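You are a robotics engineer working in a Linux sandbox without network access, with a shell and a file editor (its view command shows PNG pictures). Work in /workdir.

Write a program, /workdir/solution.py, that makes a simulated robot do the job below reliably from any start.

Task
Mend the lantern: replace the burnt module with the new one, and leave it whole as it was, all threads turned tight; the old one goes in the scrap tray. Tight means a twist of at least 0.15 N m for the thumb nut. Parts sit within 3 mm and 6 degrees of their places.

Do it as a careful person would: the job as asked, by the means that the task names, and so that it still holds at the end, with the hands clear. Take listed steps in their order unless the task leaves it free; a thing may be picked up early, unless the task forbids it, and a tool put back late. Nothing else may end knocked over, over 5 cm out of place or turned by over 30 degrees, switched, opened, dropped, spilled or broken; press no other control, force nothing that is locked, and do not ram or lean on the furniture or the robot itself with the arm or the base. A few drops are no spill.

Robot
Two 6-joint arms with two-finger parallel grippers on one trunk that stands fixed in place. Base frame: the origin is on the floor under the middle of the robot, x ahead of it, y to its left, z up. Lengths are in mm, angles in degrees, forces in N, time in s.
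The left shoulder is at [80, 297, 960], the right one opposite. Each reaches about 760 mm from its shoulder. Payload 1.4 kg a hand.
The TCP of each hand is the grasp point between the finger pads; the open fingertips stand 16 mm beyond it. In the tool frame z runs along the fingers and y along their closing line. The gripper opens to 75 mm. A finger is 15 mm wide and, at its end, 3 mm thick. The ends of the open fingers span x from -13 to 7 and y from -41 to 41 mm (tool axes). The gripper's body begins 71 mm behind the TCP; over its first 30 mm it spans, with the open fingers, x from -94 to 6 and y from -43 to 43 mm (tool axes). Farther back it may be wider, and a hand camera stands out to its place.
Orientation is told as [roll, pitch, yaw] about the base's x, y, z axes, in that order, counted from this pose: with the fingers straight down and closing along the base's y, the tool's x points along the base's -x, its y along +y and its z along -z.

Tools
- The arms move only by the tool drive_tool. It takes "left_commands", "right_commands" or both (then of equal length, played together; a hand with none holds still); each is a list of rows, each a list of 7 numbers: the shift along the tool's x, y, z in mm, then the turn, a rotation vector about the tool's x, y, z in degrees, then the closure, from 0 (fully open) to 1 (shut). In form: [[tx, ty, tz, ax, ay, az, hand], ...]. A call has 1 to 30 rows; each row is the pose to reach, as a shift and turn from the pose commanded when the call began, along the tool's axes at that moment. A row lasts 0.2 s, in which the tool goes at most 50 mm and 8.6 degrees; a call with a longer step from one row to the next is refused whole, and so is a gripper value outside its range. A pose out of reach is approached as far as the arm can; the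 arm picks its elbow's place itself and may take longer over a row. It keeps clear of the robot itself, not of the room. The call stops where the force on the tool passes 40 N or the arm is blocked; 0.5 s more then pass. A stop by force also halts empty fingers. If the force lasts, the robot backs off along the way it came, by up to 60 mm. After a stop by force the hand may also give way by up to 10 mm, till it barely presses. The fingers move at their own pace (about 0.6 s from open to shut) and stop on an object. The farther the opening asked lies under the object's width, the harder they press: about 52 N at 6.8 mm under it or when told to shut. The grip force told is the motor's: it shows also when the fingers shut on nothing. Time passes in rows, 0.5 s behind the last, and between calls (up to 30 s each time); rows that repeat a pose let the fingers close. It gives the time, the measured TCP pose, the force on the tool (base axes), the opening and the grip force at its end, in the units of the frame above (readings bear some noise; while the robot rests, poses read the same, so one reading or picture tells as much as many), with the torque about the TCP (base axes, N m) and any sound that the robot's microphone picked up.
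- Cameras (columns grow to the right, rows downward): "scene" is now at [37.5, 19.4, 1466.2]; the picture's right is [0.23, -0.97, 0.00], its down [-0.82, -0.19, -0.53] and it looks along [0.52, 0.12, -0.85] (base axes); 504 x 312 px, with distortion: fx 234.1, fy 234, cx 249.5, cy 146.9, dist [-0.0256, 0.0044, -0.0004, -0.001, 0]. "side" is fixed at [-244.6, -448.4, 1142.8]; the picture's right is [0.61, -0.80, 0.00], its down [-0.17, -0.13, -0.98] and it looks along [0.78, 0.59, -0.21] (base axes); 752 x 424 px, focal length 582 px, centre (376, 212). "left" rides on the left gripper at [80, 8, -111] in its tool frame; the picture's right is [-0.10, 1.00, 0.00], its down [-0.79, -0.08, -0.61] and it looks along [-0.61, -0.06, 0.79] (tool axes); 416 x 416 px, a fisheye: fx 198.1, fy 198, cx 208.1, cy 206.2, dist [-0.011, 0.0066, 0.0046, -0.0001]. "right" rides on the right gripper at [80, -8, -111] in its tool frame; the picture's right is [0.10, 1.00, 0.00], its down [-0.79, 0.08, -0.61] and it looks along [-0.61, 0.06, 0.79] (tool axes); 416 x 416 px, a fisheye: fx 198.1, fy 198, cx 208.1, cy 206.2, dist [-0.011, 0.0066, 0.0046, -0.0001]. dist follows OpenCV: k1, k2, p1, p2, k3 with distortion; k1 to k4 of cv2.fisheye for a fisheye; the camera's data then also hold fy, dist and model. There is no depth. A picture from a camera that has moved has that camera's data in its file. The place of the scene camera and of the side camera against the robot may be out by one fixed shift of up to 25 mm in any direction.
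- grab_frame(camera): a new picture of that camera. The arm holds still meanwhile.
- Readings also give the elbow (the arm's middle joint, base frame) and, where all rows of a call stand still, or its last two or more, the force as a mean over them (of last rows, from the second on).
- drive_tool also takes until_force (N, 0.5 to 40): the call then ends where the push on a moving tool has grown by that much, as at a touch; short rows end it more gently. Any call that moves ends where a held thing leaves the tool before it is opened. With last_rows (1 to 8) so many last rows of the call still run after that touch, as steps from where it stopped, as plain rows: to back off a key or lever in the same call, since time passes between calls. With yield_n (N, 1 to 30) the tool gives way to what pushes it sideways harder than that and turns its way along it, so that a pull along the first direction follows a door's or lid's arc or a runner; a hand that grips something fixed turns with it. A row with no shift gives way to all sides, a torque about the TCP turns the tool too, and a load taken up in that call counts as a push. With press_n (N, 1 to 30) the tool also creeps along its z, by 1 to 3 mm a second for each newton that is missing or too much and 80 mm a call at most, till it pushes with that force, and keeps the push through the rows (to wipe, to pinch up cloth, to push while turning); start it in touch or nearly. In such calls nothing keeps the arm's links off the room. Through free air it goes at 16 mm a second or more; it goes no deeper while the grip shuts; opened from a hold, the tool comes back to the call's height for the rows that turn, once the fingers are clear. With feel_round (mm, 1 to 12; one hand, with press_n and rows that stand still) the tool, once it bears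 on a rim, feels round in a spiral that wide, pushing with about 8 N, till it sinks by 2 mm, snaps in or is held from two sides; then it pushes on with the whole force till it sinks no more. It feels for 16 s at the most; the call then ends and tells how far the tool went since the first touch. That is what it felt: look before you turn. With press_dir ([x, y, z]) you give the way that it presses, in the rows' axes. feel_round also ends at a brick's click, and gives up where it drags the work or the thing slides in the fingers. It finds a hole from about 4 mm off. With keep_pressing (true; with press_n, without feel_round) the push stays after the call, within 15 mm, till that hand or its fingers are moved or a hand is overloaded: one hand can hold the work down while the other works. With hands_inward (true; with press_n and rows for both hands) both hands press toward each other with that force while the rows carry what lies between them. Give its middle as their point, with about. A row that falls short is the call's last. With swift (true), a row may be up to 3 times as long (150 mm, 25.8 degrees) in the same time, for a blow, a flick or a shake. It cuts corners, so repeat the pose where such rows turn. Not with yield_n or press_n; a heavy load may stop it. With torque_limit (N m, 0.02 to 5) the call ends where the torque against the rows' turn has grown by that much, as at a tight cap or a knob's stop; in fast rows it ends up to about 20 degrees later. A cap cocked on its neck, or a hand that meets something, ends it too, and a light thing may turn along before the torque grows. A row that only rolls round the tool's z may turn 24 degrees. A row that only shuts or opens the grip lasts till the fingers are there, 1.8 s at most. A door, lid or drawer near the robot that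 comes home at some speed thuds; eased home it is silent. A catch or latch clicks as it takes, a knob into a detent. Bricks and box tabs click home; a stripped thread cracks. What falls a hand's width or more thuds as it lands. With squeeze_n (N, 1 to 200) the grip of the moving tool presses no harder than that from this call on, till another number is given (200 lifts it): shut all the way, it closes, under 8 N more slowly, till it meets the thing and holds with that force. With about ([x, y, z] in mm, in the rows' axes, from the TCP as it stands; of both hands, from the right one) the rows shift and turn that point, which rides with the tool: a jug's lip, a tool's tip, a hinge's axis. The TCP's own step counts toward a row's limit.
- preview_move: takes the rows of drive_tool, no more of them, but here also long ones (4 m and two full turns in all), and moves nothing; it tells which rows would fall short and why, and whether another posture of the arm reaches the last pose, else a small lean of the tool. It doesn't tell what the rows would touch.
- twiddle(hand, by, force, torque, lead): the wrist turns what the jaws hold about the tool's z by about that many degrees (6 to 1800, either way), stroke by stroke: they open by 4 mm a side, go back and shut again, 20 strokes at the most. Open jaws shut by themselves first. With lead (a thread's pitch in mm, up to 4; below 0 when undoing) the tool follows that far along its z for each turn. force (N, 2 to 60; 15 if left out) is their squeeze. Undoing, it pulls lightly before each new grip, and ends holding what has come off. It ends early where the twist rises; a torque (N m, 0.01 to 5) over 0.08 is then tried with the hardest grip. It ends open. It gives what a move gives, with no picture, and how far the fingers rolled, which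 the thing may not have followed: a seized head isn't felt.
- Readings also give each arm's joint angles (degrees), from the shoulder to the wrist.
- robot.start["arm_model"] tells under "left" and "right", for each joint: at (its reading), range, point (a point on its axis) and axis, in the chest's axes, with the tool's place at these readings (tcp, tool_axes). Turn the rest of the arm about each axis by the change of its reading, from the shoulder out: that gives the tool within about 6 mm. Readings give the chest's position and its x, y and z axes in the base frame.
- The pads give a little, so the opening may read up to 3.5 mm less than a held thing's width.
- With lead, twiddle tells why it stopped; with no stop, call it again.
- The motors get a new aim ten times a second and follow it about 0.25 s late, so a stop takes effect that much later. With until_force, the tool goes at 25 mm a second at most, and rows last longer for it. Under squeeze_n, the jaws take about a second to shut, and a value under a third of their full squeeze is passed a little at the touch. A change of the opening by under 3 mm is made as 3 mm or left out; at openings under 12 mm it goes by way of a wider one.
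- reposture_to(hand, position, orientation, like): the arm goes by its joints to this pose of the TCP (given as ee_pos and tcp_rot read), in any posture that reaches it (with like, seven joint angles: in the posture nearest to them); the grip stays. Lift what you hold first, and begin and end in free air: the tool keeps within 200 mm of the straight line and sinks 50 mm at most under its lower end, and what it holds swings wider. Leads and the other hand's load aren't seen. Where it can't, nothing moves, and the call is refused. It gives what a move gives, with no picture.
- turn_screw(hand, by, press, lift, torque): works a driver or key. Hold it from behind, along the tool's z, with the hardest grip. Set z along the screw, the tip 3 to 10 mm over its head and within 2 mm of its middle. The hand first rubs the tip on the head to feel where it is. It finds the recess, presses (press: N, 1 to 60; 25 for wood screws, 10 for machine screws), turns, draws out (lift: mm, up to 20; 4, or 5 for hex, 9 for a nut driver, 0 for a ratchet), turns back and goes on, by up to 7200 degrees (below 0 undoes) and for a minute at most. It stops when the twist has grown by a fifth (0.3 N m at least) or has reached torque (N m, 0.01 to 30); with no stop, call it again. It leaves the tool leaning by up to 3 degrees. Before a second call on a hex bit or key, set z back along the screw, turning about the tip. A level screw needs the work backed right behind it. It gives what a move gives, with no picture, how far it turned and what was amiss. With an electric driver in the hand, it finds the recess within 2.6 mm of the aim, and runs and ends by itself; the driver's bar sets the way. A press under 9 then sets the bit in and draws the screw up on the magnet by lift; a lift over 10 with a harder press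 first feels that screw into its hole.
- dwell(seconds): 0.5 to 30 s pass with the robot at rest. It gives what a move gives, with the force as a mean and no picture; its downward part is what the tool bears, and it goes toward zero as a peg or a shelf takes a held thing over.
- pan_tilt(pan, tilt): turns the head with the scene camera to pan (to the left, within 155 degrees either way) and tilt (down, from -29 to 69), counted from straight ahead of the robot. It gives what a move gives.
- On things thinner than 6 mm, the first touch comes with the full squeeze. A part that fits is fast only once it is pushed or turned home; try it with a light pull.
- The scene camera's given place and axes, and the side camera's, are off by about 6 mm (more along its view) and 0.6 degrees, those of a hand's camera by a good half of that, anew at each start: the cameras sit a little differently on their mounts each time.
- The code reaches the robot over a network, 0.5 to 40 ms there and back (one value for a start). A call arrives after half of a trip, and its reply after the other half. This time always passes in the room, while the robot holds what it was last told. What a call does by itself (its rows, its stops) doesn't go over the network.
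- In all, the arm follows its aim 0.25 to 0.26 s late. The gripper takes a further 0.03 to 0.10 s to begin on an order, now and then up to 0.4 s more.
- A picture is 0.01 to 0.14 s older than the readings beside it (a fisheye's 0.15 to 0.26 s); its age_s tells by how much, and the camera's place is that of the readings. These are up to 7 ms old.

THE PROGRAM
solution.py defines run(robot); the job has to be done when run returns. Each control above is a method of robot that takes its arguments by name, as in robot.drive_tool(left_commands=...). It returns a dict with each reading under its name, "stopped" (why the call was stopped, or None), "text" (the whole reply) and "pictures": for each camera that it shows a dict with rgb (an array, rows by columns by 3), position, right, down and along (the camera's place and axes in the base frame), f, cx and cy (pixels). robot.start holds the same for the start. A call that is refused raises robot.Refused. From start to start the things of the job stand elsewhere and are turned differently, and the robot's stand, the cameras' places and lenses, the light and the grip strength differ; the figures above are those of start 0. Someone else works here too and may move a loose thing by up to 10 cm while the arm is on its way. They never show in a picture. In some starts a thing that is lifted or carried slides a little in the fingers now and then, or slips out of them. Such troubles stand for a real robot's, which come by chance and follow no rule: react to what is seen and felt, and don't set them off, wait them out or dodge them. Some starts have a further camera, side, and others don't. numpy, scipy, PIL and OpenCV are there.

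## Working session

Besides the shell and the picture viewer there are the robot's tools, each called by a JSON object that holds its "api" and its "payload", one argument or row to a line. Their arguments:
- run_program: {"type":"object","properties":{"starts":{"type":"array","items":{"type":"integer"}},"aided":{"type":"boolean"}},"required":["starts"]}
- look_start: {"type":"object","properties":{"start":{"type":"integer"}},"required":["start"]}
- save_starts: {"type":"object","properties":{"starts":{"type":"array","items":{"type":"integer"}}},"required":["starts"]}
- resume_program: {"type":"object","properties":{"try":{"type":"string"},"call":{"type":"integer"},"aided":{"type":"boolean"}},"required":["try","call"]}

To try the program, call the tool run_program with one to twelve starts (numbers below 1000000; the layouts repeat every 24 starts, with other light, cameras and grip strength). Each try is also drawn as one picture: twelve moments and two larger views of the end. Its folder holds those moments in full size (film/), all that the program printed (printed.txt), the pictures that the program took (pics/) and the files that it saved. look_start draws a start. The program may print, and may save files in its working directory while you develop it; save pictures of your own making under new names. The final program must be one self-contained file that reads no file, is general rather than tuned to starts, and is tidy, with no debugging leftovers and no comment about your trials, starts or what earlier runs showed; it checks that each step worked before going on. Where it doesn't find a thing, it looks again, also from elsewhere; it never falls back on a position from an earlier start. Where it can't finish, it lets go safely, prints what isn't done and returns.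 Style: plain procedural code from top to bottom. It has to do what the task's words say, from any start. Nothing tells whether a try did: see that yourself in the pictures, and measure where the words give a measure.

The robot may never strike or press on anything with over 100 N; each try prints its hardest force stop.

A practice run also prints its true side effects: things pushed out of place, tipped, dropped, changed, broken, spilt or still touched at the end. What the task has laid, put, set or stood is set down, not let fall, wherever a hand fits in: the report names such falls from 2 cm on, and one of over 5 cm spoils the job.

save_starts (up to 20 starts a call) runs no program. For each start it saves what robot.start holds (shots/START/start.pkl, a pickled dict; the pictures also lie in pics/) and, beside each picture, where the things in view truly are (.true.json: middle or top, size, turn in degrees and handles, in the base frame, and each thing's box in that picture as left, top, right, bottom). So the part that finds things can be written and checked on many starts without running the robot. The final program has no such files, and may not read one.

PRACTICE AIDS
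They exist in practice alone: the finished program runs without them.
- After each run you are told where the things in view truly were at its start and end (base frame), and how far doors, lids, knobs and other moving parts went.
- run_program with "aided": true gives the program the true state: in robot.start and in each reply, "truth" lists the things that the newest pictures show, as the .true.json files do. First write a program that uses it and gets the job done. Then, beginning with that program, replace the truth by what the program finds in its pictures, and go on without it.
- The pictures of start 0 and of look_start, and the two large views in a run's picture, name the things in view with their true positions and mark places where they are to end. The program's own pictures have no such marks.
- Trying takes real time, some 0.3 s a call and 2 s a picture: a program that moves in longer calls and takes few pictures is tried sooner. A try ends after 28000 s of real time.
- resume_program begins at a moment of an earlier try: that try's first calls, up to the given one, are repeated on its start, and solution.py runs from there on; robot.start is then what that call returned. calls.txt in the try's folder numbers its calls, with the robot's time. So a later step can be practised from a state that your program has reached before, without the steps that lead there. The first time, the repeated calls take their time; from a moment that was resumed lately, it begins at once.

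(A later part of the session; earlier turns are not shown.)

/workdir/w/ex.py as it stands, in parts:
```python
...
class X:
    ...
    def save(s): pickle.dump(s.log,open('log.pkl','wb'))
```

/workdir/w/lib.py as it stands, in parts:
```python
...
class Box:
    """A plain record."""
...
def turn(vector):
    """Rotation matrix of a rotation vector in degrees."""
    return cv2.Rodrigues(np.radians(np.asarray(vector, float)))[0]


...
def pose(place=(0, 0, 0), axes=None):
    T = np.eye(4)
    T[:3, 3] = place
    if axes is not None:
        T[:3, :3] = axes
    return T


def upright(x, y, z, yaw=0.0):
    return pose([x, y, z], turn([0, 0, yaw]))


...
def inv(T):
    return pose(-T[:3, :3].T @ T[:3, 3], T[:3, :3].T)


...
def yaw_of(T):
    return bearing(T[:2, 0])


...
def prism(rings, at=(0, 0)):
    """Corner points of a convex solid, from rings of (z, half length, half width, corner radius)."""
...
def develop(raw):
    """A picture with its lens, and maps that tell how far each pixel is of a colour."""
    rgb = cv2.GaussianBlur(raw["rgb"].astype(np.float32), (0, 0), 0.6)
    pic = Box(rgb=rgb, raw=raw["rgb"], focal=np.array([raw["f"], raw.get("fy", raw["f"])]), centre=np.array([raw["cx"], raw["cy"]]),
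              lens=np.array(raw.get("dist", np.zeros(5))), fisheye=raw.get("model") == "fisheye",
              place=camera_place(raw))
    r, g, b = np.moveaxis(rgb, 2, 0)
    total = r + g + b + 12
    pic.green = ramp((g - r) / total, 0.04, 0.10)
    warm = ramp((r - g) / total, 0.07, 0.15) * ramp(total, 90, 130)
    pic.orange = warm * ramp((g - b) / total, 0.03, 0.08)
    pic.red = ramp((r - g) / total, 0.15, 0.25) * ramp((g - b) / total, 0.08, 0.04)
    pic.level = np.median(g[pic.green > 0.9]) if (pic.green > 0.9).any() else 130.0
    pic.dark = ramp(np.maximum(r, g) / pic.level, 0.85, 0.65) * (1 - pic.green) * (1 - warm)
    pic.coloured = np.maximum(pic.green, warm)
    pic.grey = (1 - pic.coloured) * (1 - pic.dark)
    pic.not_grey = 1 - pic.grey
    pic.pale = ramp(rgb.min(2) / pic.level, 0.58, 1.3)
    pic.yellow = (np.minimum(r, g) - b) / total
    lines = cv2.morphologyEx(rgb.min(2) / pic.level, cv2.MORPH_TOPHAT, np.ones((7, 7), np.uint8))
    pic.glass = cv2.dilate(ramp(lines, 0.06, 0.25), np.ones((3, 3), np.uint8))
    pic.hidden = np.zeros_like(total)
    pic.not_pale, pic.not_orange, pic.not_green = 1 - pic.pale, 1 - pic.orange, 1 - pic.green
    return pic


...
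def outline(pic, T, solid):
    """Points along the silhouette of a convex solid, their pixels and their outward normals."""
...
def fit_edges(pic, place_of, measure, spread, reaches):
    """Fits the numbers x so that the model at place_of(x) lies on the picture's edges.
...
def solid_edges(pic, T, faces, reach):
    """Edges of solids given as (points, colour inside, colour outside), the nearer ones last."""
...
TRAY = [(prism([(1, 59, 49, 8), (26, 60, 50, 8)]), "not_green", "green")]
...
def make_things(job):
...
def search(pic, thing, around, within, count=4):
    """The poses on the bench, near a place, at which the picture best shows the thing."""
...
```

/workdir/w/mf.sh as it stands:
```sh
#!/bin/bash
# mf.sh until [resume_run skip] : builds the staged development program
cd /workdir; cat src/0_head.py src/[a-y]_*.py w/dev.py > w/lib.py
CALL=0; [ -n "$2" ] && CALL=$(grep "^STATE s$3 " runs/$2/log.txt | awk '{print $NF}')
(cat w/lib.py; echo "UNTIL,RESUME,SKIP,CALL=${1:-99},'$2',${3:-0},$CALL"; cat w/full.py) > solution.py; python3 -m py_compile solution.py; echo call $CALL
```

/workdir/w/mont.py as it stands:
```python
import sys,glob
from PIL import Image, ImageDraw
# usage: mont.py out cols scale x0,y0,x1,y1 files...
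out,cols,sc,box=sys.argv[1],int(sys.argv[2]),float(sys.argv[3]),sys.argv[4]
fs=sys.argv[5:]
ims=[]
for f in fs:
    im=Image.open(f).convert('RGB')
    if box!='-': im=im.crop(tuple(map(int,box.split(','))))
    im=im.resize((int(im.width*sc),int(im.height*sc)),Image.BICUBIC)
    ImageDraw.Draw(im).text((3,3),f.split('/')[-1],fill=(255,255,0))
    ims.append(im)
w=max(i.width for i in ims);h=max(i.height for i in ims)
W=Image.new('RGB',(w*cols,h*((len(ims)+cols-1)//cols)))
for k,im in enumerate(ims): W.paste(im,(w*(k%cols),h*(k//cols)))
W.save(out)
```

View /workdir/w/a.png

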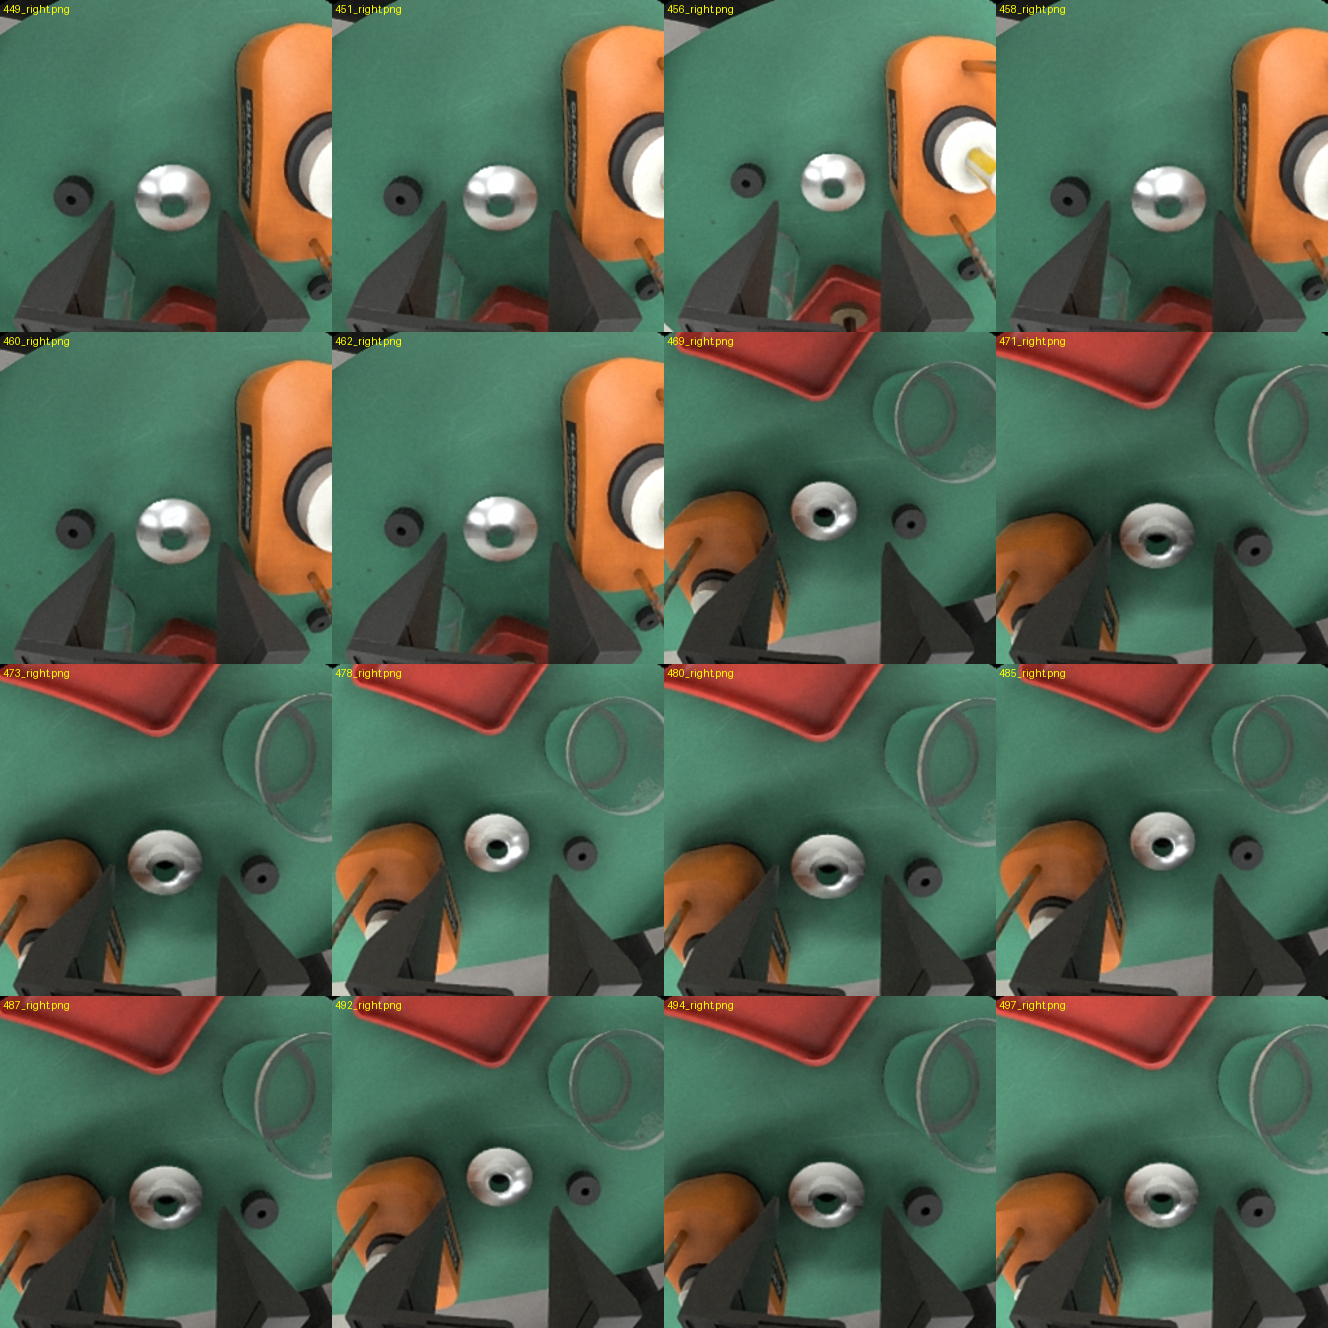

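```bash
cd /workdir; w/mf.sh 10; cat runs/058_start263/pics/480_right.json | head -c 900; echo; cat > w/e30.py <<'EOF'
import sys,json,glob
sys.path.insert(0,'/workdir/w')
from lib import *
import lib
from PIL import Image
lib.say=lambda *a:None
job=Box();make_things(job)
def load(p):
    j=json.load(open(p.replace('.png','.json')));j=dict(j);j['rgb']=np.array(Image.open(p).convert('RGB'));return develop(j)
th=job.reflector
for p in sorted(glob.glob('/workdir/runs/058_start263/pics/*_right.png')):
    n=int(p.split('/')[-1][:3])
    if n<340: continue
    pic=load(p)
    c=search(pic,th,np.array([316.,-139.]),40,1)
    if not c: print(n,'none');continue
    sc,T=c[0]
    fit=fit_edges(pic,lambda x: inv(pic.place)@T@pose(x[:3]),lambda T,r: solid_edges(pic,T,th.faces,r),np.diag([4,4,3.])**2,(12,7,4,2.5))
    print(n,'cam',pic.place[:3,3].round(),'score',round(float(sc),2),'sup',round(fit.support),'/',fit.count,'rms',round(fit.rms,2),(pic.place@fit.T)[:3,3].round(1),'level',pic.level)
EOF
python3 w/e30.py
```

```text
call 0
{"position": [356.8, -210.0, 887.2], "right": [-0.8751, -0.4839, 0.0064], "down": [-0.3782, 0.692, 0.6149], "along": [-0.302, 0.5357, -0.7885], "f": 198.1, "cx": 208.1, "cy": 206.2, "fy": 198.0, "dist": [-0.011, 0.0066, 0.0046, -0.0001], "model": "fisheye", "age_s": 0.235}
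344 cam [282. -66. 913.] score 0.68 sup 48 / 59 rms 0.25 [ 319.  -136.9  736.4] level 116.61731
346 cam [280. -68. 886.] score 0.55 sup 48 / 67 rms 0.27 [ 318.8 -136.6  736.5] level 117.49014
348 cam [283. -68. 886.] score 0.5 sup 48 / 67 rms 0.26 [ 319.  -136.3  736.2] level 116.354645
353 cam [281. -67. 915.] score 0.7 sup 47 / 58 rms 0.26 [ 319.  -136.8  736.2] level 122.81326
355 cam [281. -68. 885.] score 0.52 sup 48 / 67 rms 0.26 [ 319.1 -136.4  736.4] level 127.13769
357 cam [284. -67. 885.] score 0.51 sup 48 / 67 rms 0.24 [ 318.6 -136.3  736.4] level 125.68945
362 cam [282. -68. 914.] score 0.65 sup 47 / 59 rms 0.26 [ 318.9 -136.2  736.5] level 130.33023
364 cam [281. -68. 885.] score 0.54 sup 48 / 67 rms 0.26 [ 318.7 -136.3  736.6] level 125.02812
370 cam [281. -66. 914.] score 0.68 sup 45 / 58 rms 0.25 [ 317.9 -136.2  736. ] level 127.855034
372 cam [282. -68. 886.] score 0.49 sup 48 / 67 rms 0.27 [ 318.4 -135.7  736.1] level 120.12231
377 cam [282. -67. 915.] score 0.69 sup 47 / 58 rms 0.24 [ 319.1 -136.6  736.2] level 122.22506
379 cam [279. -69. 885.] score 0.53 sup 50 / 67 rms 0.23 [ 318.8 -136.3  736.4] level 121.70831
381 cam [281. -68. 886.] score 0.54 sup 48 / 67 rms 0.23 [ 318.8 -136.1  736.5] level 115.13516
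388 cam [282. -65. 914.] score 0.74 sup 48 / 58 rms 0.24 [ 318.4 -135.5  736.2] level 120.36637
391 cam [281. -69. 883.] score 0.51 sup 49 / 68 rms 0.26 [ 318.6 -136.1  736.5] level 131.86404
393 cam [282. -68. 882.] score 0.5 sup 47 / 68 rms 0.26 [ 318.9 -136.2  736.6] level 127.63783
395 cam [280. -68. 885.] score 0.51 sup 49 / 67 rms 0.25 [ 318.6 -136.   736.6] level 119.09723
400 cam [283. -66. 914.] score 0.69 sup 48 / 58 rms 0.25 [ 318.6 -136.6  735.8] level 133.09856
402 cam [282. -68. 884.] score 0.53 sup 49 / 68 rms 0.28 [ 318.8 -135.7  736.6] level 131.3807
408 cam [ 354. -206.  914.] score 0.52 sup 38 / 59 rms 0.32 [ 318.4 -138.6  737.1] level 109.84198
410 cam [ 355. -211.  883.] score 0.25 sup 36 / 67 rms 0.24 [ 317.2 -140.5  735.8] level 107.57088
412 cam [ 355. -210.  886.] score 0.3 sup 37 / 67 rms 0.25 [ 318.6 -139.2  737.8] level 114.66887
415 cam [ 357. -210.  890.] score 0.31 sup 34 / 65 rms 0.31 [ 318.6 -139.1  737.5] level 115.96374
421 cam [284. -65. 914.] score 0.68 sup 45 / 58 rms 0.24 [ 319.  -136.1  735.9] level 123.15602
423 cam [280. -67. 886.] score 0.57 sup 49 / 67 rms 0.23 [ 318.7 -135.9  736.7] level 137.13843
428 cam [280. -68. 914.] score 0.68 sup 49 / 59 rms 0.23 [ 319.2 -137.   736. ] level 117.6078
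430 cam [280. -68. 886.] score 0.54 sup 48 / 67 rms 0.25 [ 318.7 -136.   736.6] level 132.84106
435 cam [278. -66. 912.] score 0.71 sup 49 / 59 rms 0.23 [ 318.1 -136.1  736. ] level 120.485
438 cam [280. -70. 884.] score 0.51 sup 47 / 68 rms 0.26 [ 318.6 -135.7  736.7] level 122.96148
440 cam [280. -68. 885.] score 0.55 sup 48 / 67 rms 0.24 [ 318.6 -136.7  736.1] level 113.47923
447 cam [281. -64. 914.] score 0.72 sup 46 / 58 rms 0.25 [ 318.2 -135.5  736.3] level 128.47731
449 cam [280. -69. 884.] score 0.5 sup 48 / 68 rms 0.27 [ 318.7 -136.2  736.4] level 120.94734
451 cam [282. -68. 886.] score 0.54 sup 47 / 67 rms 0.24 [ 318.7 -136.2  736.5] level 125.33649
456 cam [279. -65. 914.] score 0.7 sup 47 / 58 rms 0.26 [ 317.9 -135.5  735.9] level 131.47163
458 cam [279. -69. 884.] score 0.5 sup 49 / 67 rms 0.26 [ 317.8 -136.7  735.2] level 122.83039
460 cam [279. -68. 886.] score 0.59 sup 50 / 67 rms 0.24 [ 318.4 -136.2  736.9] level 118.89338
462 cam [282. -67. 887.] score 0.55 sup 47 / 66 rms 0.28 [ 318.6 -136.   736.6] level 123.1762
469 cam [ 355. -208.  913.] score 0.52 sup 38 / 59 rms 0.39 [ 318.8 -140.   736.8] level 107.928535
471 cam [ 356. -209.  886.] score 0.33 sup 37 / 67 rms 0.26 [ 318.6 -139.5  738.1] level 109.57664
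473 cam [ 356. -208.  888.] score 0.36 sup 37 / 66 rms 0.28 [ 318.5 -139.4  737.8] level 110.62815
478 cam [ 356. -208.  917.] score 0.52 sup 36 / 58 rms 0.43 [ 318.8 -140.1  736.4] level 121.8813
480 cam [ 357. -210.  887.] score 0.33 sup 35 / 66 rms 0.29 [ 318.7 -139.5  737.7] level 116.484566
485 cam [ 356. -206.  917.] score 0.47 sup 31 / 57 rms 0.58 [ 318.7 -139.2  734.7] level 112.02525
487 cam [ 358. -210.  889.] score 0.31 sup 35 / 64 rms 0.42 [ 318.4 -138.9  736.4] level 107.42079
492 cam [ 355. -207.  914.] score 0.45 sup 34 / 58 rms 0.5 [ 318.  -139.1  735.2] level 110.341385
494 cam [ 354. -208.  885.] score 0.34 sup 39 / 68 rms 0.21 [ 318.4 -139.7  738.3] level 106.36224
497 cam [ 355. -208.  888.] score 0.34 sup 36 / 66 rms 0.3 [ 318.6 -139.3  737.7] level 121.12628
```

```bash
cd /workdir; cp w/final_v2.py solution.py; cat >> w/e30.py <<'EOF'
EOF
sed -i 's/if n<340: continue/if n>345 or n<200: continue/; s/np.array(\[316.,-139.\]),40,1)/np.array([316.,-139.]),100,1)/' w/e30.py; python3 w/e30.py | cut -c1-110; cd runs/058_start263/pics; python3 ../../../w/mont.py ../../../w/a.png 4 0.8 - 209_right.png 214_right.png 219_right.png 225_right.png 230_right.png 232_right.png 237_right.png 250_right.png 305_right.png 336_right.png 338_right.png 344_right.png
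```

```text
203 cam [ 221. -205.  955.] score 0.19 sup 8 / 28 rms 0.84 [408.5  -8.1 731.5] level 127.120514
205 cam [ 409. -124. 1013.] score 0.12 sup 4 / 31 rms 0.81 [262.6  14.6 740.1] level 133.72571
207 none
209 none
214 none
219 cam [ 302. -172.  908.] score 0.57 sup 45 / 61 rms 0.18 [ 260.  -104.   739.6] level 101.31387
221 cam [ 431. -152.  981.] score 0.33 sup 17 / 35 rms 0.64 [ 257.7 -107.2  737.9] level 134.2595
223 cam [ 433. -153.  934.] score 0.42 sup 17 / 37 rms 0.8 [ 255.9 -104.3  735.6] level 129.26636
225 cam [ 432. -153.  903.] score 0.35 sup 18 / 39 rms 0.81 [ 254.1 -103.7  733.9] level 131.07776
230 cam [ 429. -155.  996.] score 0.37 sup 17 / 34 rms 0.57 [ 257.2 -107.3  738.7] level 142.03345
232 none
237 none
239 none
241 none
243 cam [ 219. -243.  849.] score 0.17 sup 5 / 38 rms 0.91 [ 421.2 -185.   740.8] level 122.32933
245 cam [ 220. -242.  848.] score 0.16 sup 5 / 39 rms 0.9 [ 418.6 -182.4  740.2] level 118.17363
250 none
252 cam [ 268. -134.  992.] score 0.44 sup 23 / 48 rms 0.91 [258.1 -99.4 732.5] level 145.80215
254 cam [ 269. -132.  935.] score 0.29 sup 7 / 59 rms 1.42 [259.9 -97.3 724.8] level 131.5921
256 cam [ 269. -135.  914.] score 0.3 sup 9 / 65 rms 1.27 [261.3 -97.1 721.9] level 137.10359
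258 none
260 none
262 none
265 none
268 cam [ 429. -153.  933.] score 0.36 sup 17 / 38 rms 0.71 [ 256.3 -105.3  736.2] level 139.28928
270 cam [ 430. -151.  917.] score 0.38 sup 17 / 38 rms 0.76 [ 255.8 -104.8  735.4] level 131.32571
272 cam [ 431. -152.  910.] score 0.37 sup 19 / 39 rms 0.73 [ 255.  -104.2  734.5] level 126.8172
274 cam [ 429. -152.  910.] score 0.37 sup 18 / 39 rms 0.66 [ 256.  -104.5  735.7] level 129.82469
276 cam [ 435. -147.  910.] score 0.38 sup 16 / 38 rms 0.84 [ 254.8 -104.1  734.2] level 126.07129
278 cam [ 423. -156.  910.] score 0.31 sup 17 / 39 rms 0.75 [ 255.8 -104.4  735.8] level 127.316414
281 cam [ 269. -133.  933.] score 0.34 sup 12 / 60 rms 1.17 [259.1 -97.5 726.3] level 134.87431
284 cam [ 272. -134.  917.] score 0.27 sup 7 / 63 rms 1.31 [261.2 -97.  721. ] level 127.46724
286 none
288 none
291 cam [ 270. -134.  981.] score 0.35 sup 18 / 50 rms 1.12 [258.4 -99.2 732.6] level 128.58517
293 cam [ 296. -169.  917.] score 0.67 sup 48 / 61 rms 0.24 [ 270.5 -110.3  739.2] level 90.69039
295 cam [ 308. -180.  891.] score 0.67 sup 62 / 76 rms 0.21 [ 319.  -139.3  739.5] level 105.63685
299 cam [ 307. -179.  918.] score 0.72 sup 57 / 66 rms 0.18 [ 319.2 -140.2  739.2] level 98.15837
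303 cam [285. -65. 915.] score 0.69 sup 45 / 58 rms 0.24 [ 319.7 -137.1  736.3] level 121.53364
305 cam [281. -66. 888.] score 0.52 sup 49 / 66 rms 0.26 [ 318.9 -136.3  736.2] level 126.22217
310 cam [280. -67. 913.] score 0.68 sup 47 / 59 rms 0.23 [ 319.2 -136.6  736.4] level 120.53645
312 cam [280. -66. 885.] score 0.56 sup 48 / 66 rms 0.26 [ 318.8 -136.1  736.7] level 134.90038
317 cam [280. -64. 911.] score 0.67 sup 48 / 59 rms 0.25 [ 318.8 -135.9  736.4] level 123.133286
319 cam [280. -66. 885.] score 0.53 sup 48 / 66 rms 0.25 [ 319.2 -136.3  736.3] level 124.48798
325 cam [280. -66. 914.] score 0.71 sup 48 / 58 rms 0.24 [ 318.2 -135.7  735.5] level 122.69783
327 cam [278. -66. 883.] score 0.49 sup 46 / 67 rms 0.26 [ 319.  -136.2  736.3] level 120.034645
329 cam [282. -67. 885.] score 0.54 sup 47 / 67 rms 0.26 [ 319.  -136.4  736.6] level 130.71715
336 cam [280. -64. 914.] score 0.71 sup 46 / 58 rms 0.25 [ 318.3 -135.8  735.8] level 120.79268
338 cam [283. -68. 886.] score 0.53 sup 47 / 67 rms 0.26 [ 318.9 -136.4  736.2] level 116.71304
344 cam [282. -66. 913.] score 0.68 sup 48 / 59 rms 0.25 [ 319.  -136.9  736.4] level 116.61731
```

View /workdir/w/a.png

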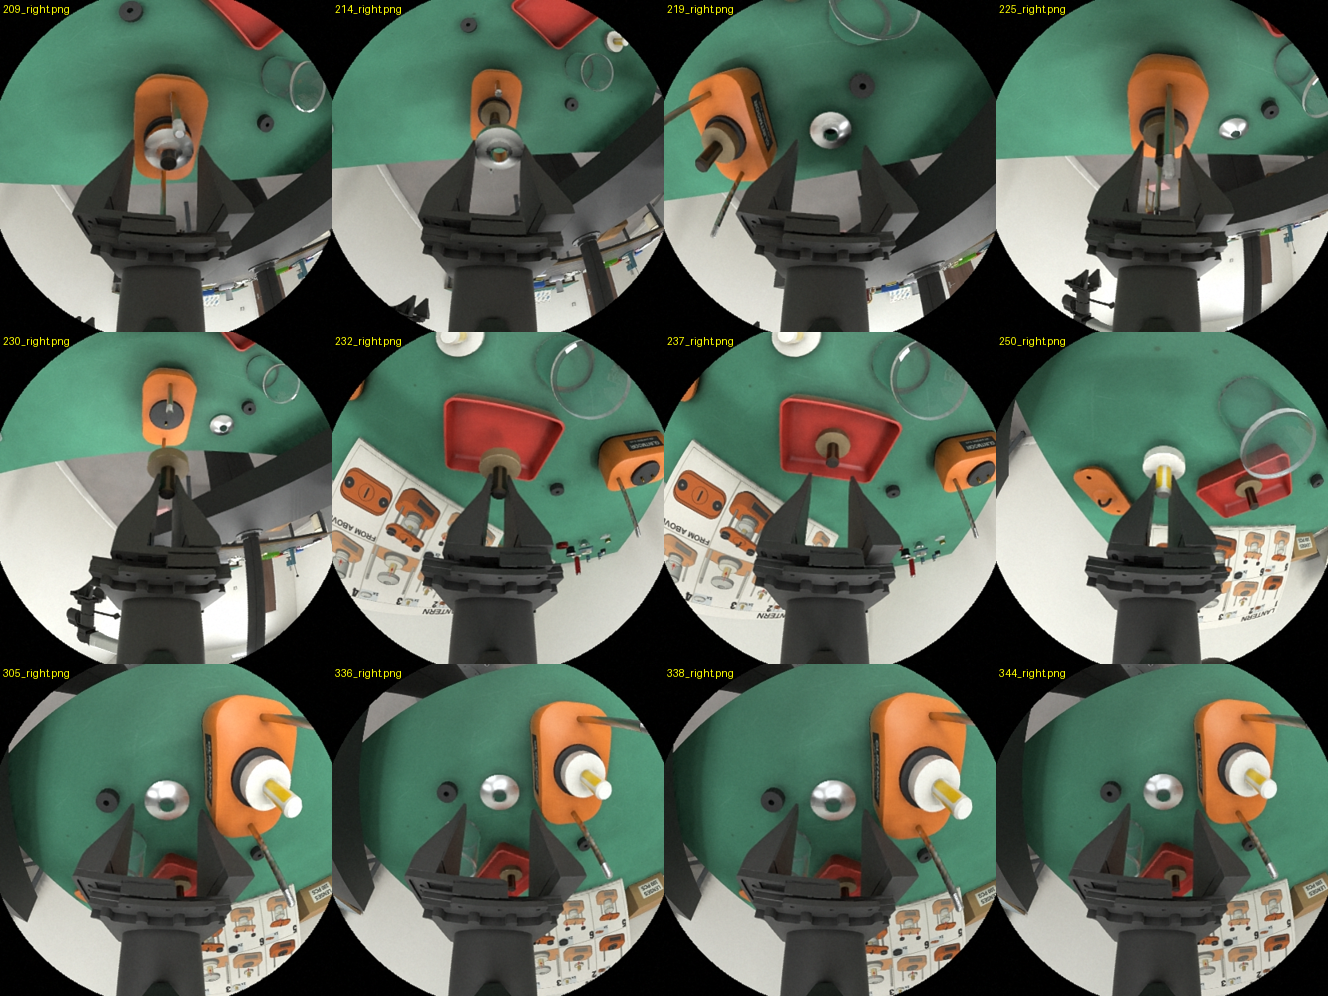

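```bash
cd /workdir; cat src/g_nuts.py; python3 - <<'EOF'
import json,glob
for p in sorted(glob.glob('/workdir/runs/058_start245/pics/*.json')):
    j=json.load(open(p))
    n=p.split('/')[-1]
    if 'scene' in n or 'side' in n or (j['position'][0]>380 and j['position'][1]<-60) or int(n[:3])<30: print(n,j['position'],j['along'])
EOF
```

```text
# ---------------------------------------------------------------- the thumb nuts
# A roll is the tool's turn from the middle of the wrist's range; a growing roll undoes a nut.

def nut_grip(job, nut, roll, lift=0.0):
    place = put(job.lantern.pose @ nut.seat, [0, 0, nut.grip + lift])
    return tool_pose(place, outward(job.worker, place) + roll)


def straddle(job, nut, roll):
    """Brings the open fingers down round a nut on its rod."""
    arm = job.worker
    if not job.holding:
        rest(job, job.helper)
    for _ in range(4):
        travel(job, arm, nut_grip(job, nut, roll, 35), nut.wide)
        if in_sight(job, arm, job.lantern, 5):
            if reach_for(job, arm, job.lantern, inv(job.lantern.pose) @ nut_grip(job, nut, roll), 20):
                return
            rise(job, arm, 20)
    raise Trouble("a thumb nut could not be reached")


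def swing(job, nut, start, end, width, pace=20.0):
    """Sets the fingers and then rolls the wrist about the nut, by pace degrees a row."""
    count, rate = int(abs(end - start) / pace) + 1, (width < nut.across) * PITCH / 360
    rolls = [start] * 3 + list(np.linspace(start, end, count + 1)[1:]) + [end]
    path = [nut_grip(job, nut, roll, rate * (roll - start)) for roll in rolls]
    follow(job, job.worker, path, width, swift=pace > 8)


def feels_nut(job, nut):
    """Whether the shut fingers hold the nut. If they miss it time after time, it is no longer on its rod."""
    nut.misses = 0 if abs(opening(job, job.worker) - nut.across) < 4 else nut.misses + 1
    if nut.misses > 2:
        nut.pose, nut.fitted, nut.lost, nut.misses = job.lantern.pose, False, True, 0
        dress_lantern(job)
        raise Trouble("a thumb nut is not on its rod")
    return not nut.misses


def turn_nut(job, nut, start, end, squeeze=SQUEEZE, pace=20.0):
    """One stroke with the fingers shut on the nut; it counts if they still hold the nut at its end."""
    swing(job, nut, start, end, nut.across - squeeze, pace)
    if feels_nut(job, nut):
        nut.undone += (roll_of(job.worker, true_pose(job, job.worker)) - start) / 360
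    nut.seat[2, 3] = np.clip(THREAD_FOOT + PITCH * nut.undone, THREAD_FOOT, THREAD_TOP)
    dress_lantern(job)
    nowrel(job)  #dbg


def swing_back(job, nut, roll):
    """Opens and rolls back for the next stroke; returns how far the lantern has turned meanwhile."""
    arm, before = job.worker, yaw_of(job.lantern.pose)
    start = roll_of(arm, true_pose(job, arm))
    gripping = opening(job, arm) > nut.across - 4
    if gripping:
        swing(job, nut, start, roll, nut.wide)
    if not (gripping and sight(job, arm, job.lantern, stray=2) and miss_of(job, arm, nut_grip(job, nut, roll)) < 7):
        rise(job, arm, 35)
        straddle(job, nut, roll)
    return wrap(yaw_of(job.lantern.pose) - before)


def hold_lantern(job):
    """The helper grips the nearer end of the hood, so that the lantern cannot turn along with a nut."""
    arm, lantern = job.helper, job.lantern
    known = lantern.pose
    for stage, go in enumerate((travel, move)):
        go(job, arm, holding_path(arm, lantern.pose)[stage], FULL_OPENING)
        if not spot(job, arm, lantern, 3):
            raise Trouble("the lantern is out of sight")
    job.holding = move(job, arm, holding_path(arm, lantern.pose)[-1], step=15)
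    set_grip(job, arm, lantern.across - 7)
    lantern.pose, lantern.seen_by = known, None
    if not job.holding or abs(opening(job, arm) - lantern.across) > 4:
        raise Trouble("the lantern could not be held")


def release_lantern(job):
    arm = job.helper
    set_grip(job, arm, FULL_OPENING)
    hand = true_pose(job, arm)
    move(job, arm, pose(-70 * hand[:3, 2] * [1, 1, 0.2]) @ hand, step=15)
    job.holding = False
    rest(job, arm)


def nearness(job, nut, T):
    """1 for the nut at the helper's end of a lantern at T, else -1."""
    return np.sign(nut.seat[0, 3] * holding_grip(job.helper, T)[0, 3])


def steady(job, nut):
    """Has the helper hold the lantern with this nut at the far end; returns the rolls that keep the hands apart."""
    goal = job.work_place @ upright(0, 0, 0, 180 * (nearness(job, nut, job.work_place) > 0))
    if not (near(job.lantern.pose, goal, 40, 15) and can_hold(job, job.lantern.pose, 10)):
        carry_lantern(job, lambda job: goal)
    place = put(job.lantern.pose, nut.seat[:3, 3])
    to_helper = wrap(bearing(job.lantern.pose[:3, 3] - place) - outward(job.worker, place))
    middle = to_helper - 103 * np.sign(to_helper)
    rest(job, job.helper)
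    travel(job, job.worker, nut_grip(job, nut, middle, 50), nut.wide)
    hold_lantern(job)
    return middle - HELD_SWING, middle + HELD_SWING


def part_hands(job, nut):
    set_grip(job, job.worker, nut.wide)
    rise(job, job.worker, 40)
    release_lantern(job)


def loosen(job, nut):
    """Undoes a nut that is too stiff to turn without the lantern turning along."""
    low, high = steady(job, nut)
    straddle(job, nut, low)
    for _ in range(4):
        turn_nut(job, nut, low, high, 12, 8.0)
        swing_back(job, nut, low)
    part_hands(job, nut)


def twist_at(job, nut, roll):
    """Rolls the wrist to there, and reads the torque against doing the nut up."""
    follow(job, job.worker, [nut_grip(job, nut, roll)] * 3)
    return job.reading[job.worker.side + "_wrist_torque"][2]


def press_home(job, nut, low, idle, most):
    """One stroke in steps that get finer as the nut goes harder; returns the greatest twist felt so far."""
    arm, twist = job.worker, 0.0
    roll = roll_of(arm, true_pose(job, arm))
    set_grip(job, arm, nut.across - 12)
    while (feels_nut(job, nut) and most < TIGHT_TWIST and roll > low + 2
           and miss_of(job, arm, nut_grip(job, nut, roll)) < 6):
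        roll = max(roll - (16 if most < BEARING_TWIST else 4 if twist < STOP_TWIST else 2), low)
        twist = twist_at(job, nut, roll) - idle
        most = max(most, twist)
        say('TW', twist)  #dbg
    nowrel(job)  #dbg
    return most


def tighten(job, nut):
    """Turns a nut on through its rubbing on the hood to the thread's stop, and twists it firmly there.

    Fingers that slip round the nut before the full twist is reached try a few more strokes at the stop.
    """
    if not nut.fitted:
        screw_on(job, nut)
    low, high = steady(job, nut)
    straddle(job, nut, high)
    idle, most, at_stop = np.mean([twist_at(job, nut, high - step) for step in (4, 8, 12, 16)]), 0.0, 0
    for _ in range(36):
        most = press_home(job, nut, low, idle, most)
        at_stop += most > STOP_TWIST
        if most >= TIGHT_TWIST or at_stop > 3:
            nut.tight = True
            return part_hands(job, nut)
        swing_back(job, nut, high)
    raise Trouble("a thumb nut did not come tight")


def pulls_free(job, arm):
    """Draws the held nut up a little: a free one lets the hand rise; the lantern's weight holds the soft arm down."""
    height = true_pose(job, arm)[2, 3]
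    rise(job, arm, 15, 3)
    say('  FREE?', true_pose(job, arm)[2, 3] - height)  #dbg
    return true_pose(job, arm)[2, 3] - height > 10


def unscrew(job, nut):
    """Spins a loosened nut off its rod, and makes sure that the lantern stays behind."""
    arm = job.worker
    straddle(job, nut, -SWING)
    turn_nut(job, nut, -SWING, 30 - SWING, pace=8.0)
    nut.tight = False
    if swing_back(job, nut, -SWING) > 15:
        rise(job, arm, 35)
        loosen(job, nut)
        straddle(job, nut, -SWING)
    for _ in range(22):
        turn_nut(job, nut, -SWING, SWING)
        if nut.undone > THREAD_TURNS + 0.3 and close_on(job, arm, nut, job.lantern.pose @ nut.seat):
            if pulls_free(job, arm):
                return lift(job, arm, OVER_RODS)
            move(job, arm, nut_grip(job, nut, SWING), step=3)
            leave_fitted(job)
        swing_back(job, nut, -SWING)
    raise Trouble("a thumb nut did not come off")


def screw_on(job, nut):
    """Sets a nut on its rod and spins it down till it almost bears on the hood."""
    arm = job.worker
    if nut.fitted:
        straddle(job, nut, SWING)
    else:
        nut.undone, nut.seat[2, 3] = THREAD_TURNS, THREAD_TOP
        fetch(job, nut)
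        put_in(job, [tool_yaw(inv(job.lantern.pose) @ nut_grip(job, nut, SWING)) - tool_yaw(inv(nut.held))])
        arm.load, nut.held, nut.fitted = None, None, True
    for _ in range(12):
        turn_nut(job, nut, SWING, -SWING)
        if swing_back(job, nut, SWING) < -20 or nut.undone < 0.45:
            break
    rise(job, arm, 35)


000_left.json [208.4, 174.0, 1140.6] [0.6057, -0.0618, -0.7933]
000_right.json [226.1, -139.2, 1116.6] [0.6129, 0.0678, -0.7873]
000_scene.json [42.4, -3.2, 1468.9] [0.5603, -0.0202, -0.8281]
000_side.json [97.4, -651.7, 1087.4] [0.4999, 0.8337, -0.2346]
007_scene.json [40.6, 7.4, 1467.3] [0.5435, 0.047, -0.8381]
010_left.json [383.8, 121.5, 1032.6] [0.6608, -0.4346, -0.6119]
014_right.json [490.9, -208.5, 892.7] [0.8917, 0.253, -0.3754]
018_left.json [459.1, 255.5, 940.3] [0.7409, -0.1637, -0.6513]
022_scene.json [40.6, 7.4, 1467.3] [0.5435, 0.047, -0.8381]
025_left.json [443.1, 156.6, 1001.8] [0.2934, -0.7587, -0.5817]
027_left.json [445.6, 159.2, 977.9] [0.3098, -0.7581, -0.5738]
029_left.json [446.9, 159.4, 944.4] [0.3028, -0.756, -0.5804]
252_right.json [527.7, -202.0, 879.4] [0.9084, 0.2728, -0.317]
257_right.json [519.7, -200.0, 874.5] [0.9014, 0.2729, -0.3363]
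```

```bash
cd /workdir/runs/058_start245/pics; python3 ../../../w/mont.py ../../../w/a.png 3 1.0 - 014_right.png 252_right.png 257_right.png
```

```text
(no output)
```

View /workdir/w/a.png

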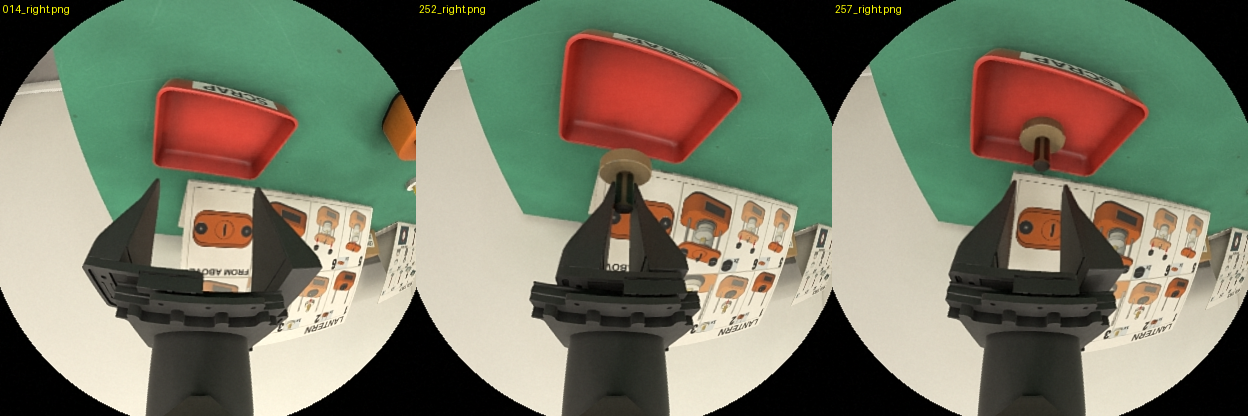

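```bash
cd /workdir; cat > w/e31.py <<'EOF'
import sys,json,glob
sys.path.insert(0,'/workdir/w')
from lib import *
import lib
from PIL import Image
lib.say=lambda *a:None
job=Box();make_things(job)
def load(p):
    j=json.load(open(p.replace('.png','.json')));j=dict(j);j['rgb']=np.array(Image.open(p).convert('RGB'));return develop(j)
th=job.tray;out=[]
for n in (14,252,257):
    pic=load('/workdir/runs/058_start245/pics/%03d_right.png'%n)
    im=cv2.resize(pic.raw,None,fx=2,fy=2,interpolation=cv2.INTER_CUBIC)
    print(n,[(round(float(s),2),T[:2,3].round(),round(yaw_of(T))) for s,T in search(pic,th,np.array([615.,-170.]),100,2)])
    for yaw,dx,col in ((90,0,(255,255,0)),(0,10,(0,255,255)),(90,25,(255,0,255)),(0,25,(0,0,255))):
        T=upright(615+dx,-170,740,yaw)
        fit=fit_edges(pic,lambda x: inv(pic.place)@pose(x[:3])@T@upright(0,0,0,x[3]),lambda T,r: solid_edges(pic,T,th.faces,r),np.diag([8,8,8.,8])**2,(12,7,4,2.5))
        W=pic.place@fit.T
        print('  ',yaw,dx,'sup',round(fit.support),'/',fit.count,W[:3,3].round(1),round(yaw_of(W)))
        for p in outline(pic,fit.T,th.faces[0][0])[1]: cv2.circle(im,tuple((p*2+.5).round().astype(int)),1,col,-1)
    out.append(im[:440,200:700])
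Image.fromarray(np.hstack(out)).save('w/a.png')
EOF
python3 w/e31.py
```

```text
14 [(0.62, array([ 641., -162.]), 90)]
   90 0 sup 92 / 162 [ 628.6 -163.8  746.5] 93
   0 10 sup 62 / 163 [ 624.2 -174.1  744.7] 2
   90 25 sup 92 / 162 [ 628.6 -163.8  746.4] 93
   0 25 sup 72 / 141 [ 649.9 -175.4  729. ] 3
252 [(0.56, array([ 635., -167.]), 90)]
   90 0 sup 99 / 202 [ 629.5 -166.3  745.9] 93
   0 10 sup 60 / 199 [ 630.4 -177.3  740.9] 1
   90 25 sup 99 / 202 [ 629.5 -166.3  745.9] 93
   0 25 sup 78 / 177 [ 646.6 -179.5  729.8] 2
257 [(0.46, array([ 642., -167.]), 90)]
   90 0 sup 88 / 198 [ 630.8 -165.5  748. ] 93
   0 10 sup 63 / 197 [ 630.1 -176.2  744.4] 1
   90 25 sup 91 / 198 [ 630.8 -165.5  748. ] 93
   0 25 sup 81 / 173 [ 648.7 -178.5  733.3] 2
```

View /workdir/w/a.png

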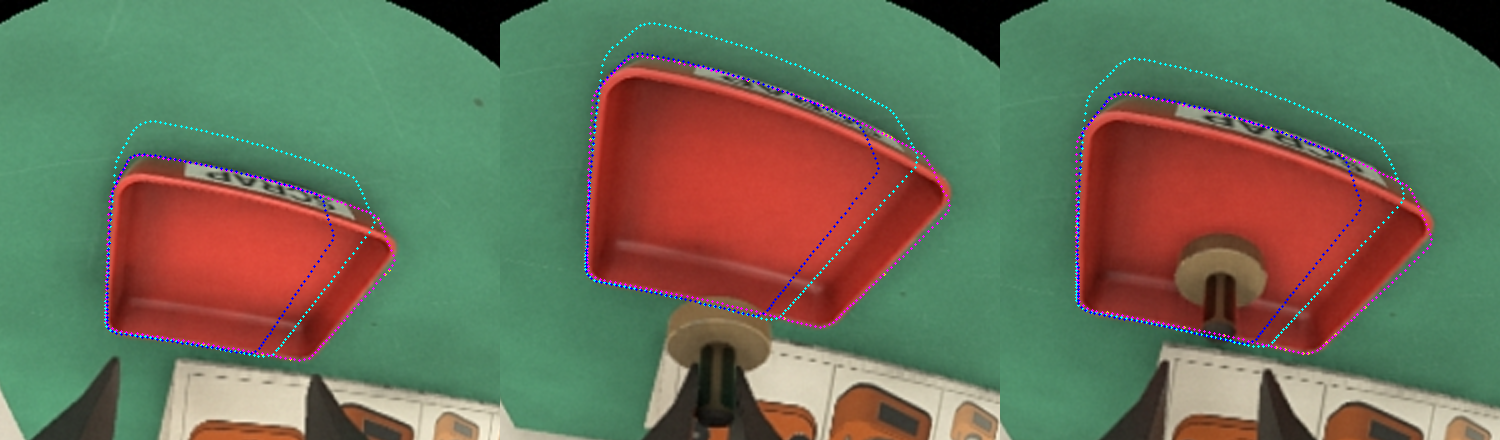

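```bash
cd /workdir; python3 - <<'EOF'
import json,glob
s=set()
for p in glob.glob('shots/*/pics/*scene.true.json'):
    j=json.load(open(p)); j=j if isinstance(j,list) else j.get('things',j)
    for t in j:
        if t['name']=='scrap tray': s.add(str({k:v for k,v in t.items() if k in('size','foot_top_z')}))
print(s)
EOF
cat > w/e32.py <<'EOF'
import sys,json,glob,re
sys.path.insert(0,'/workdir/w')
from lib import *
import lib
from PIL import Image
lib.say=lambda *a:None
job=Box();make_things(job)
def load(p):
    j=json.load(open(p.replace('.png','.json')));j=dict(j);j['rgb']=np.array(Image.open(p).convert('RGB'));return develop(j)
pics=[]
for d in sorted(glob.glob('/workdir/runs/058_start*')):
    for p in sorted(glob.glob(d+'/pics/0[012]?_*t.png'))[2:7]:
        pic=load(p)
        if pic.red.sum()<4000: continue
        ys,xs=np.nonzero(pic.red>0.5)
        c=pic.place[:3,3]+pic.place[:3,2]*(pic.place[2,3]-740)/-pic.place[2,2]
        pic.hidden=np.maximum(pic.hidden,cv2.dilate((pic.rgb.max(2)<75).astype(np.uint8),np.ones((5,5),np.uint8))*(1-pic.red).astype(np.float32)).astype(np.float32)*0
        s=search(pic,job.tray,c[:2]*0.5+0.5*pic.place[:2,3],100,1)
        if s and s[0][0]>0.4: pics.append((p,pic,s[0][1]))
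print(len(pics))
import pickle;pickle.dump([(p,T) for p,_,T in pics],open('w/traypics.pkl','wb'))
EOF
python3 w/e32.py
```

```text
{"{'size': [104.0, 84.0]}", "{'size': [120.0, 100.0, 26.0], 'foot_top_z': [740.0, 766.0]}"}
9
```

```bash
cd /workdir; cat > w/e33.py <<'EOF'
import sys,json,glob,re,pickle
sys.path.insert(0,'/workdir/w')
from lib import *
import lib
from PIL import Image
from scipy.optimize import minimize
lib.say=lambda *a:None
def load(p):
    j=json.load(open(p.replace('.png','.json')));j=dict(j);j['rgb']=np.array(Image.open(p).convert('RGB'));return develop(j)
L=pickle.load(open('w/traypics.pkl','rb'))+[('/workdir/runs/058_start245/pics/252_right.png',upright(630,-166,740,90))]
P=[(load(p),T) for p,T in L]
def fits(faces,free=True):
    r=[]
    for pic,T in P:
        r.append(fit_edges(pic,lambda x: inv(pic.place)@pose(x[:3])@T@pose(axes=turn(x[3:])),lambda T,r: solid_edges(pic,T,faces,r),np.diag([12,12,8.,2,2,8])**2,(12,7,4,2.5)))
    return r
def faces(i,c0,c1,z1,ins='not_green',outs='green'): return [(prism([(0.5,60-i,50-i,c0),(z1,60,50,c1),(26,60,50,c1)]),ins,outs)]
for name,f in [('old',TRAY)]+[((i,c1,z1),faces(i,max(c1-1,3),c1,z1)) for i in (2,4,6,8) for c1 in (8,11) for z1 in (23,)]:
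    r=fits(f);print(name,round(np.mean([x.support/x.count for x in r]),3),round(np.mean([x.rms for x in r]),3),np.round(np.mean([x.x for x in r],0),1))
EOF
python3 w/e33.py
```

```text
old 0.852 0.336 [-3.9  1.7  2.8  1.3 -0.1  0.7]
(2, 8, 23) 0.87 0.301 [-4.6  1.9  3.1  0.8  0.   0.7]
(2, 11, 23) 0.871 0.286 [-4.7  1.9  3.3  0.7  0.1  0.7]
(4, 8, 23) 0.876 0.278 [-5.7  2.2  3.6 -0.2  0.4  0.5]
(4, 11, 23) 0.915 0.216 [-6.   2.2  4.  -0.2  0.4  0.5]
(6, 8, 23) 0.827 0.318 [-6.7  2.4  4.1 -0.7  0.6  0.4]
(6, 11, 23) 0.881 0.251 [-6.9  2.5  4.3 -0.8  0.6  0.3]
(8, 8, 23) 0.808 0.35 [-7.5  2.7  4.4 -1.4  0.6  0.3]
(8, 11, 23) 0.854 0.295 [-7.6  2.7  4.6 -1.4  0.7  0.3]
```

```bash
cd /workdir; cat > w/e34.py <<'EOF'
exec(open('w/e33.py').read().split("for name,f in")[0])
def cost(v):
    r=fits(faces(*v));return np.mean([x.rms for x in r])-np.mean([x.support/x.count for x in r])
v=[4.5,10,11,23];best=cost(v)
for it in range(2):
    for k,st in enumerate((0.5,2,1,2)):
        for s in (1,-1):
            while True:
                w=list(v);w[k]+=s*st
                if w[3]>25.9: break
                c=cost(w)
                if c<best-1e-3: best,v=c,w
                else: break
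print(v,best)
r=fits(faces(*v));print([round(x.support/x.count,2) for x in r],[round(x.rms,2) for x in r]);print((P[-1][0].place@r[-1].T)[:3,3])
EOF
python3 w/e34.py; w/mf.sh 8
```

```text
[4.5, 10, 12, 23] -0.7058473186406051
[0.89, 0.94, 0.95, 0.96, 0.92, 0.89, 0.98, 0.97, 0.94, 0.78] [0.3, 0.22, 0.18, 0.11, 0.27, 0.28, 0.2, 0.12, 0.17, 0.29]
[ 627.1  -166.56  746.13]
call 0
```

{"api": "run_program", "payload": {
  "starts": [245],
  "aided": true
}}

```text
start 245: the program ran to its end; ended at 414 s after 228 calls; force stops 0; side effects: none; picture: runs/059_start245/film.png
truly, at the start (base frame, mm): lantern base middle [487.0, 50.0, 804.0], turned -62.0 degrees; new module middle [582.0, 242.0, 760.0], turned 156.0 degrees; cone reflector middle [487.0, 50.0, 811.0], turned -62.0 degrees; lantern globe middle [487.0, 50.0, 818.0], turned -62.0 degrees; lantern hood middle [487.0, 50.0, 860.0], turned -62.0 degrees; thumb nut middle [465.0, 91.0, 863.0], turned -62.0 degrees; thumb nut middle [509.0, 8.0, 863.0], turned -62.0 degrees; burnt module middle [487.0, 50.0, 812.0], turned -62.0 degrees; scrap tray top [615.0, -170.0, 744.0], turned -90.0 degrees; scrap tray middle [615.0, -170.0, 753.0], turned -90.0 degrees
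truly, at the end (base frame, mm): lantern base middle [374.0, 162.0, 804.0], turned -47.0 degrees; new module middle [582.0, 242.0, 760.0], turned 156.0 degrees; cone reflector middle [486.0, 204.0, 748.0], turned -45.0 degrees; lantern globe middle [426.0, 363.0, 772.0], turned 12.0 degrees; lantern hood middle [389.0, 7.0, 756.0], turned -38.0 degrees; thumb nut middle [345.0, 299.0, 747.0], turned 52.0 degrees; thumb nut middle [424.0, 254.0, 747.0], turned 12.0 degrees; burnt module middle [619.0, -169.0, 764.0], turned 14.0 degrees; scrap tray top [615.0, -170.0, 744.0], turned -90.0 degrees; scrap tray middle [615.0, -170.0, 753.0], turned -90.0 degrees; leaflet middle [805.0, 30.0, 873.0], turned -88.0 degrees; round lens middle [435.0, 520.0, 745.0], turned -90.0 degrees; wide reflector middle [525.0, 510.0, 751.0], turned -90.0 degrees
```

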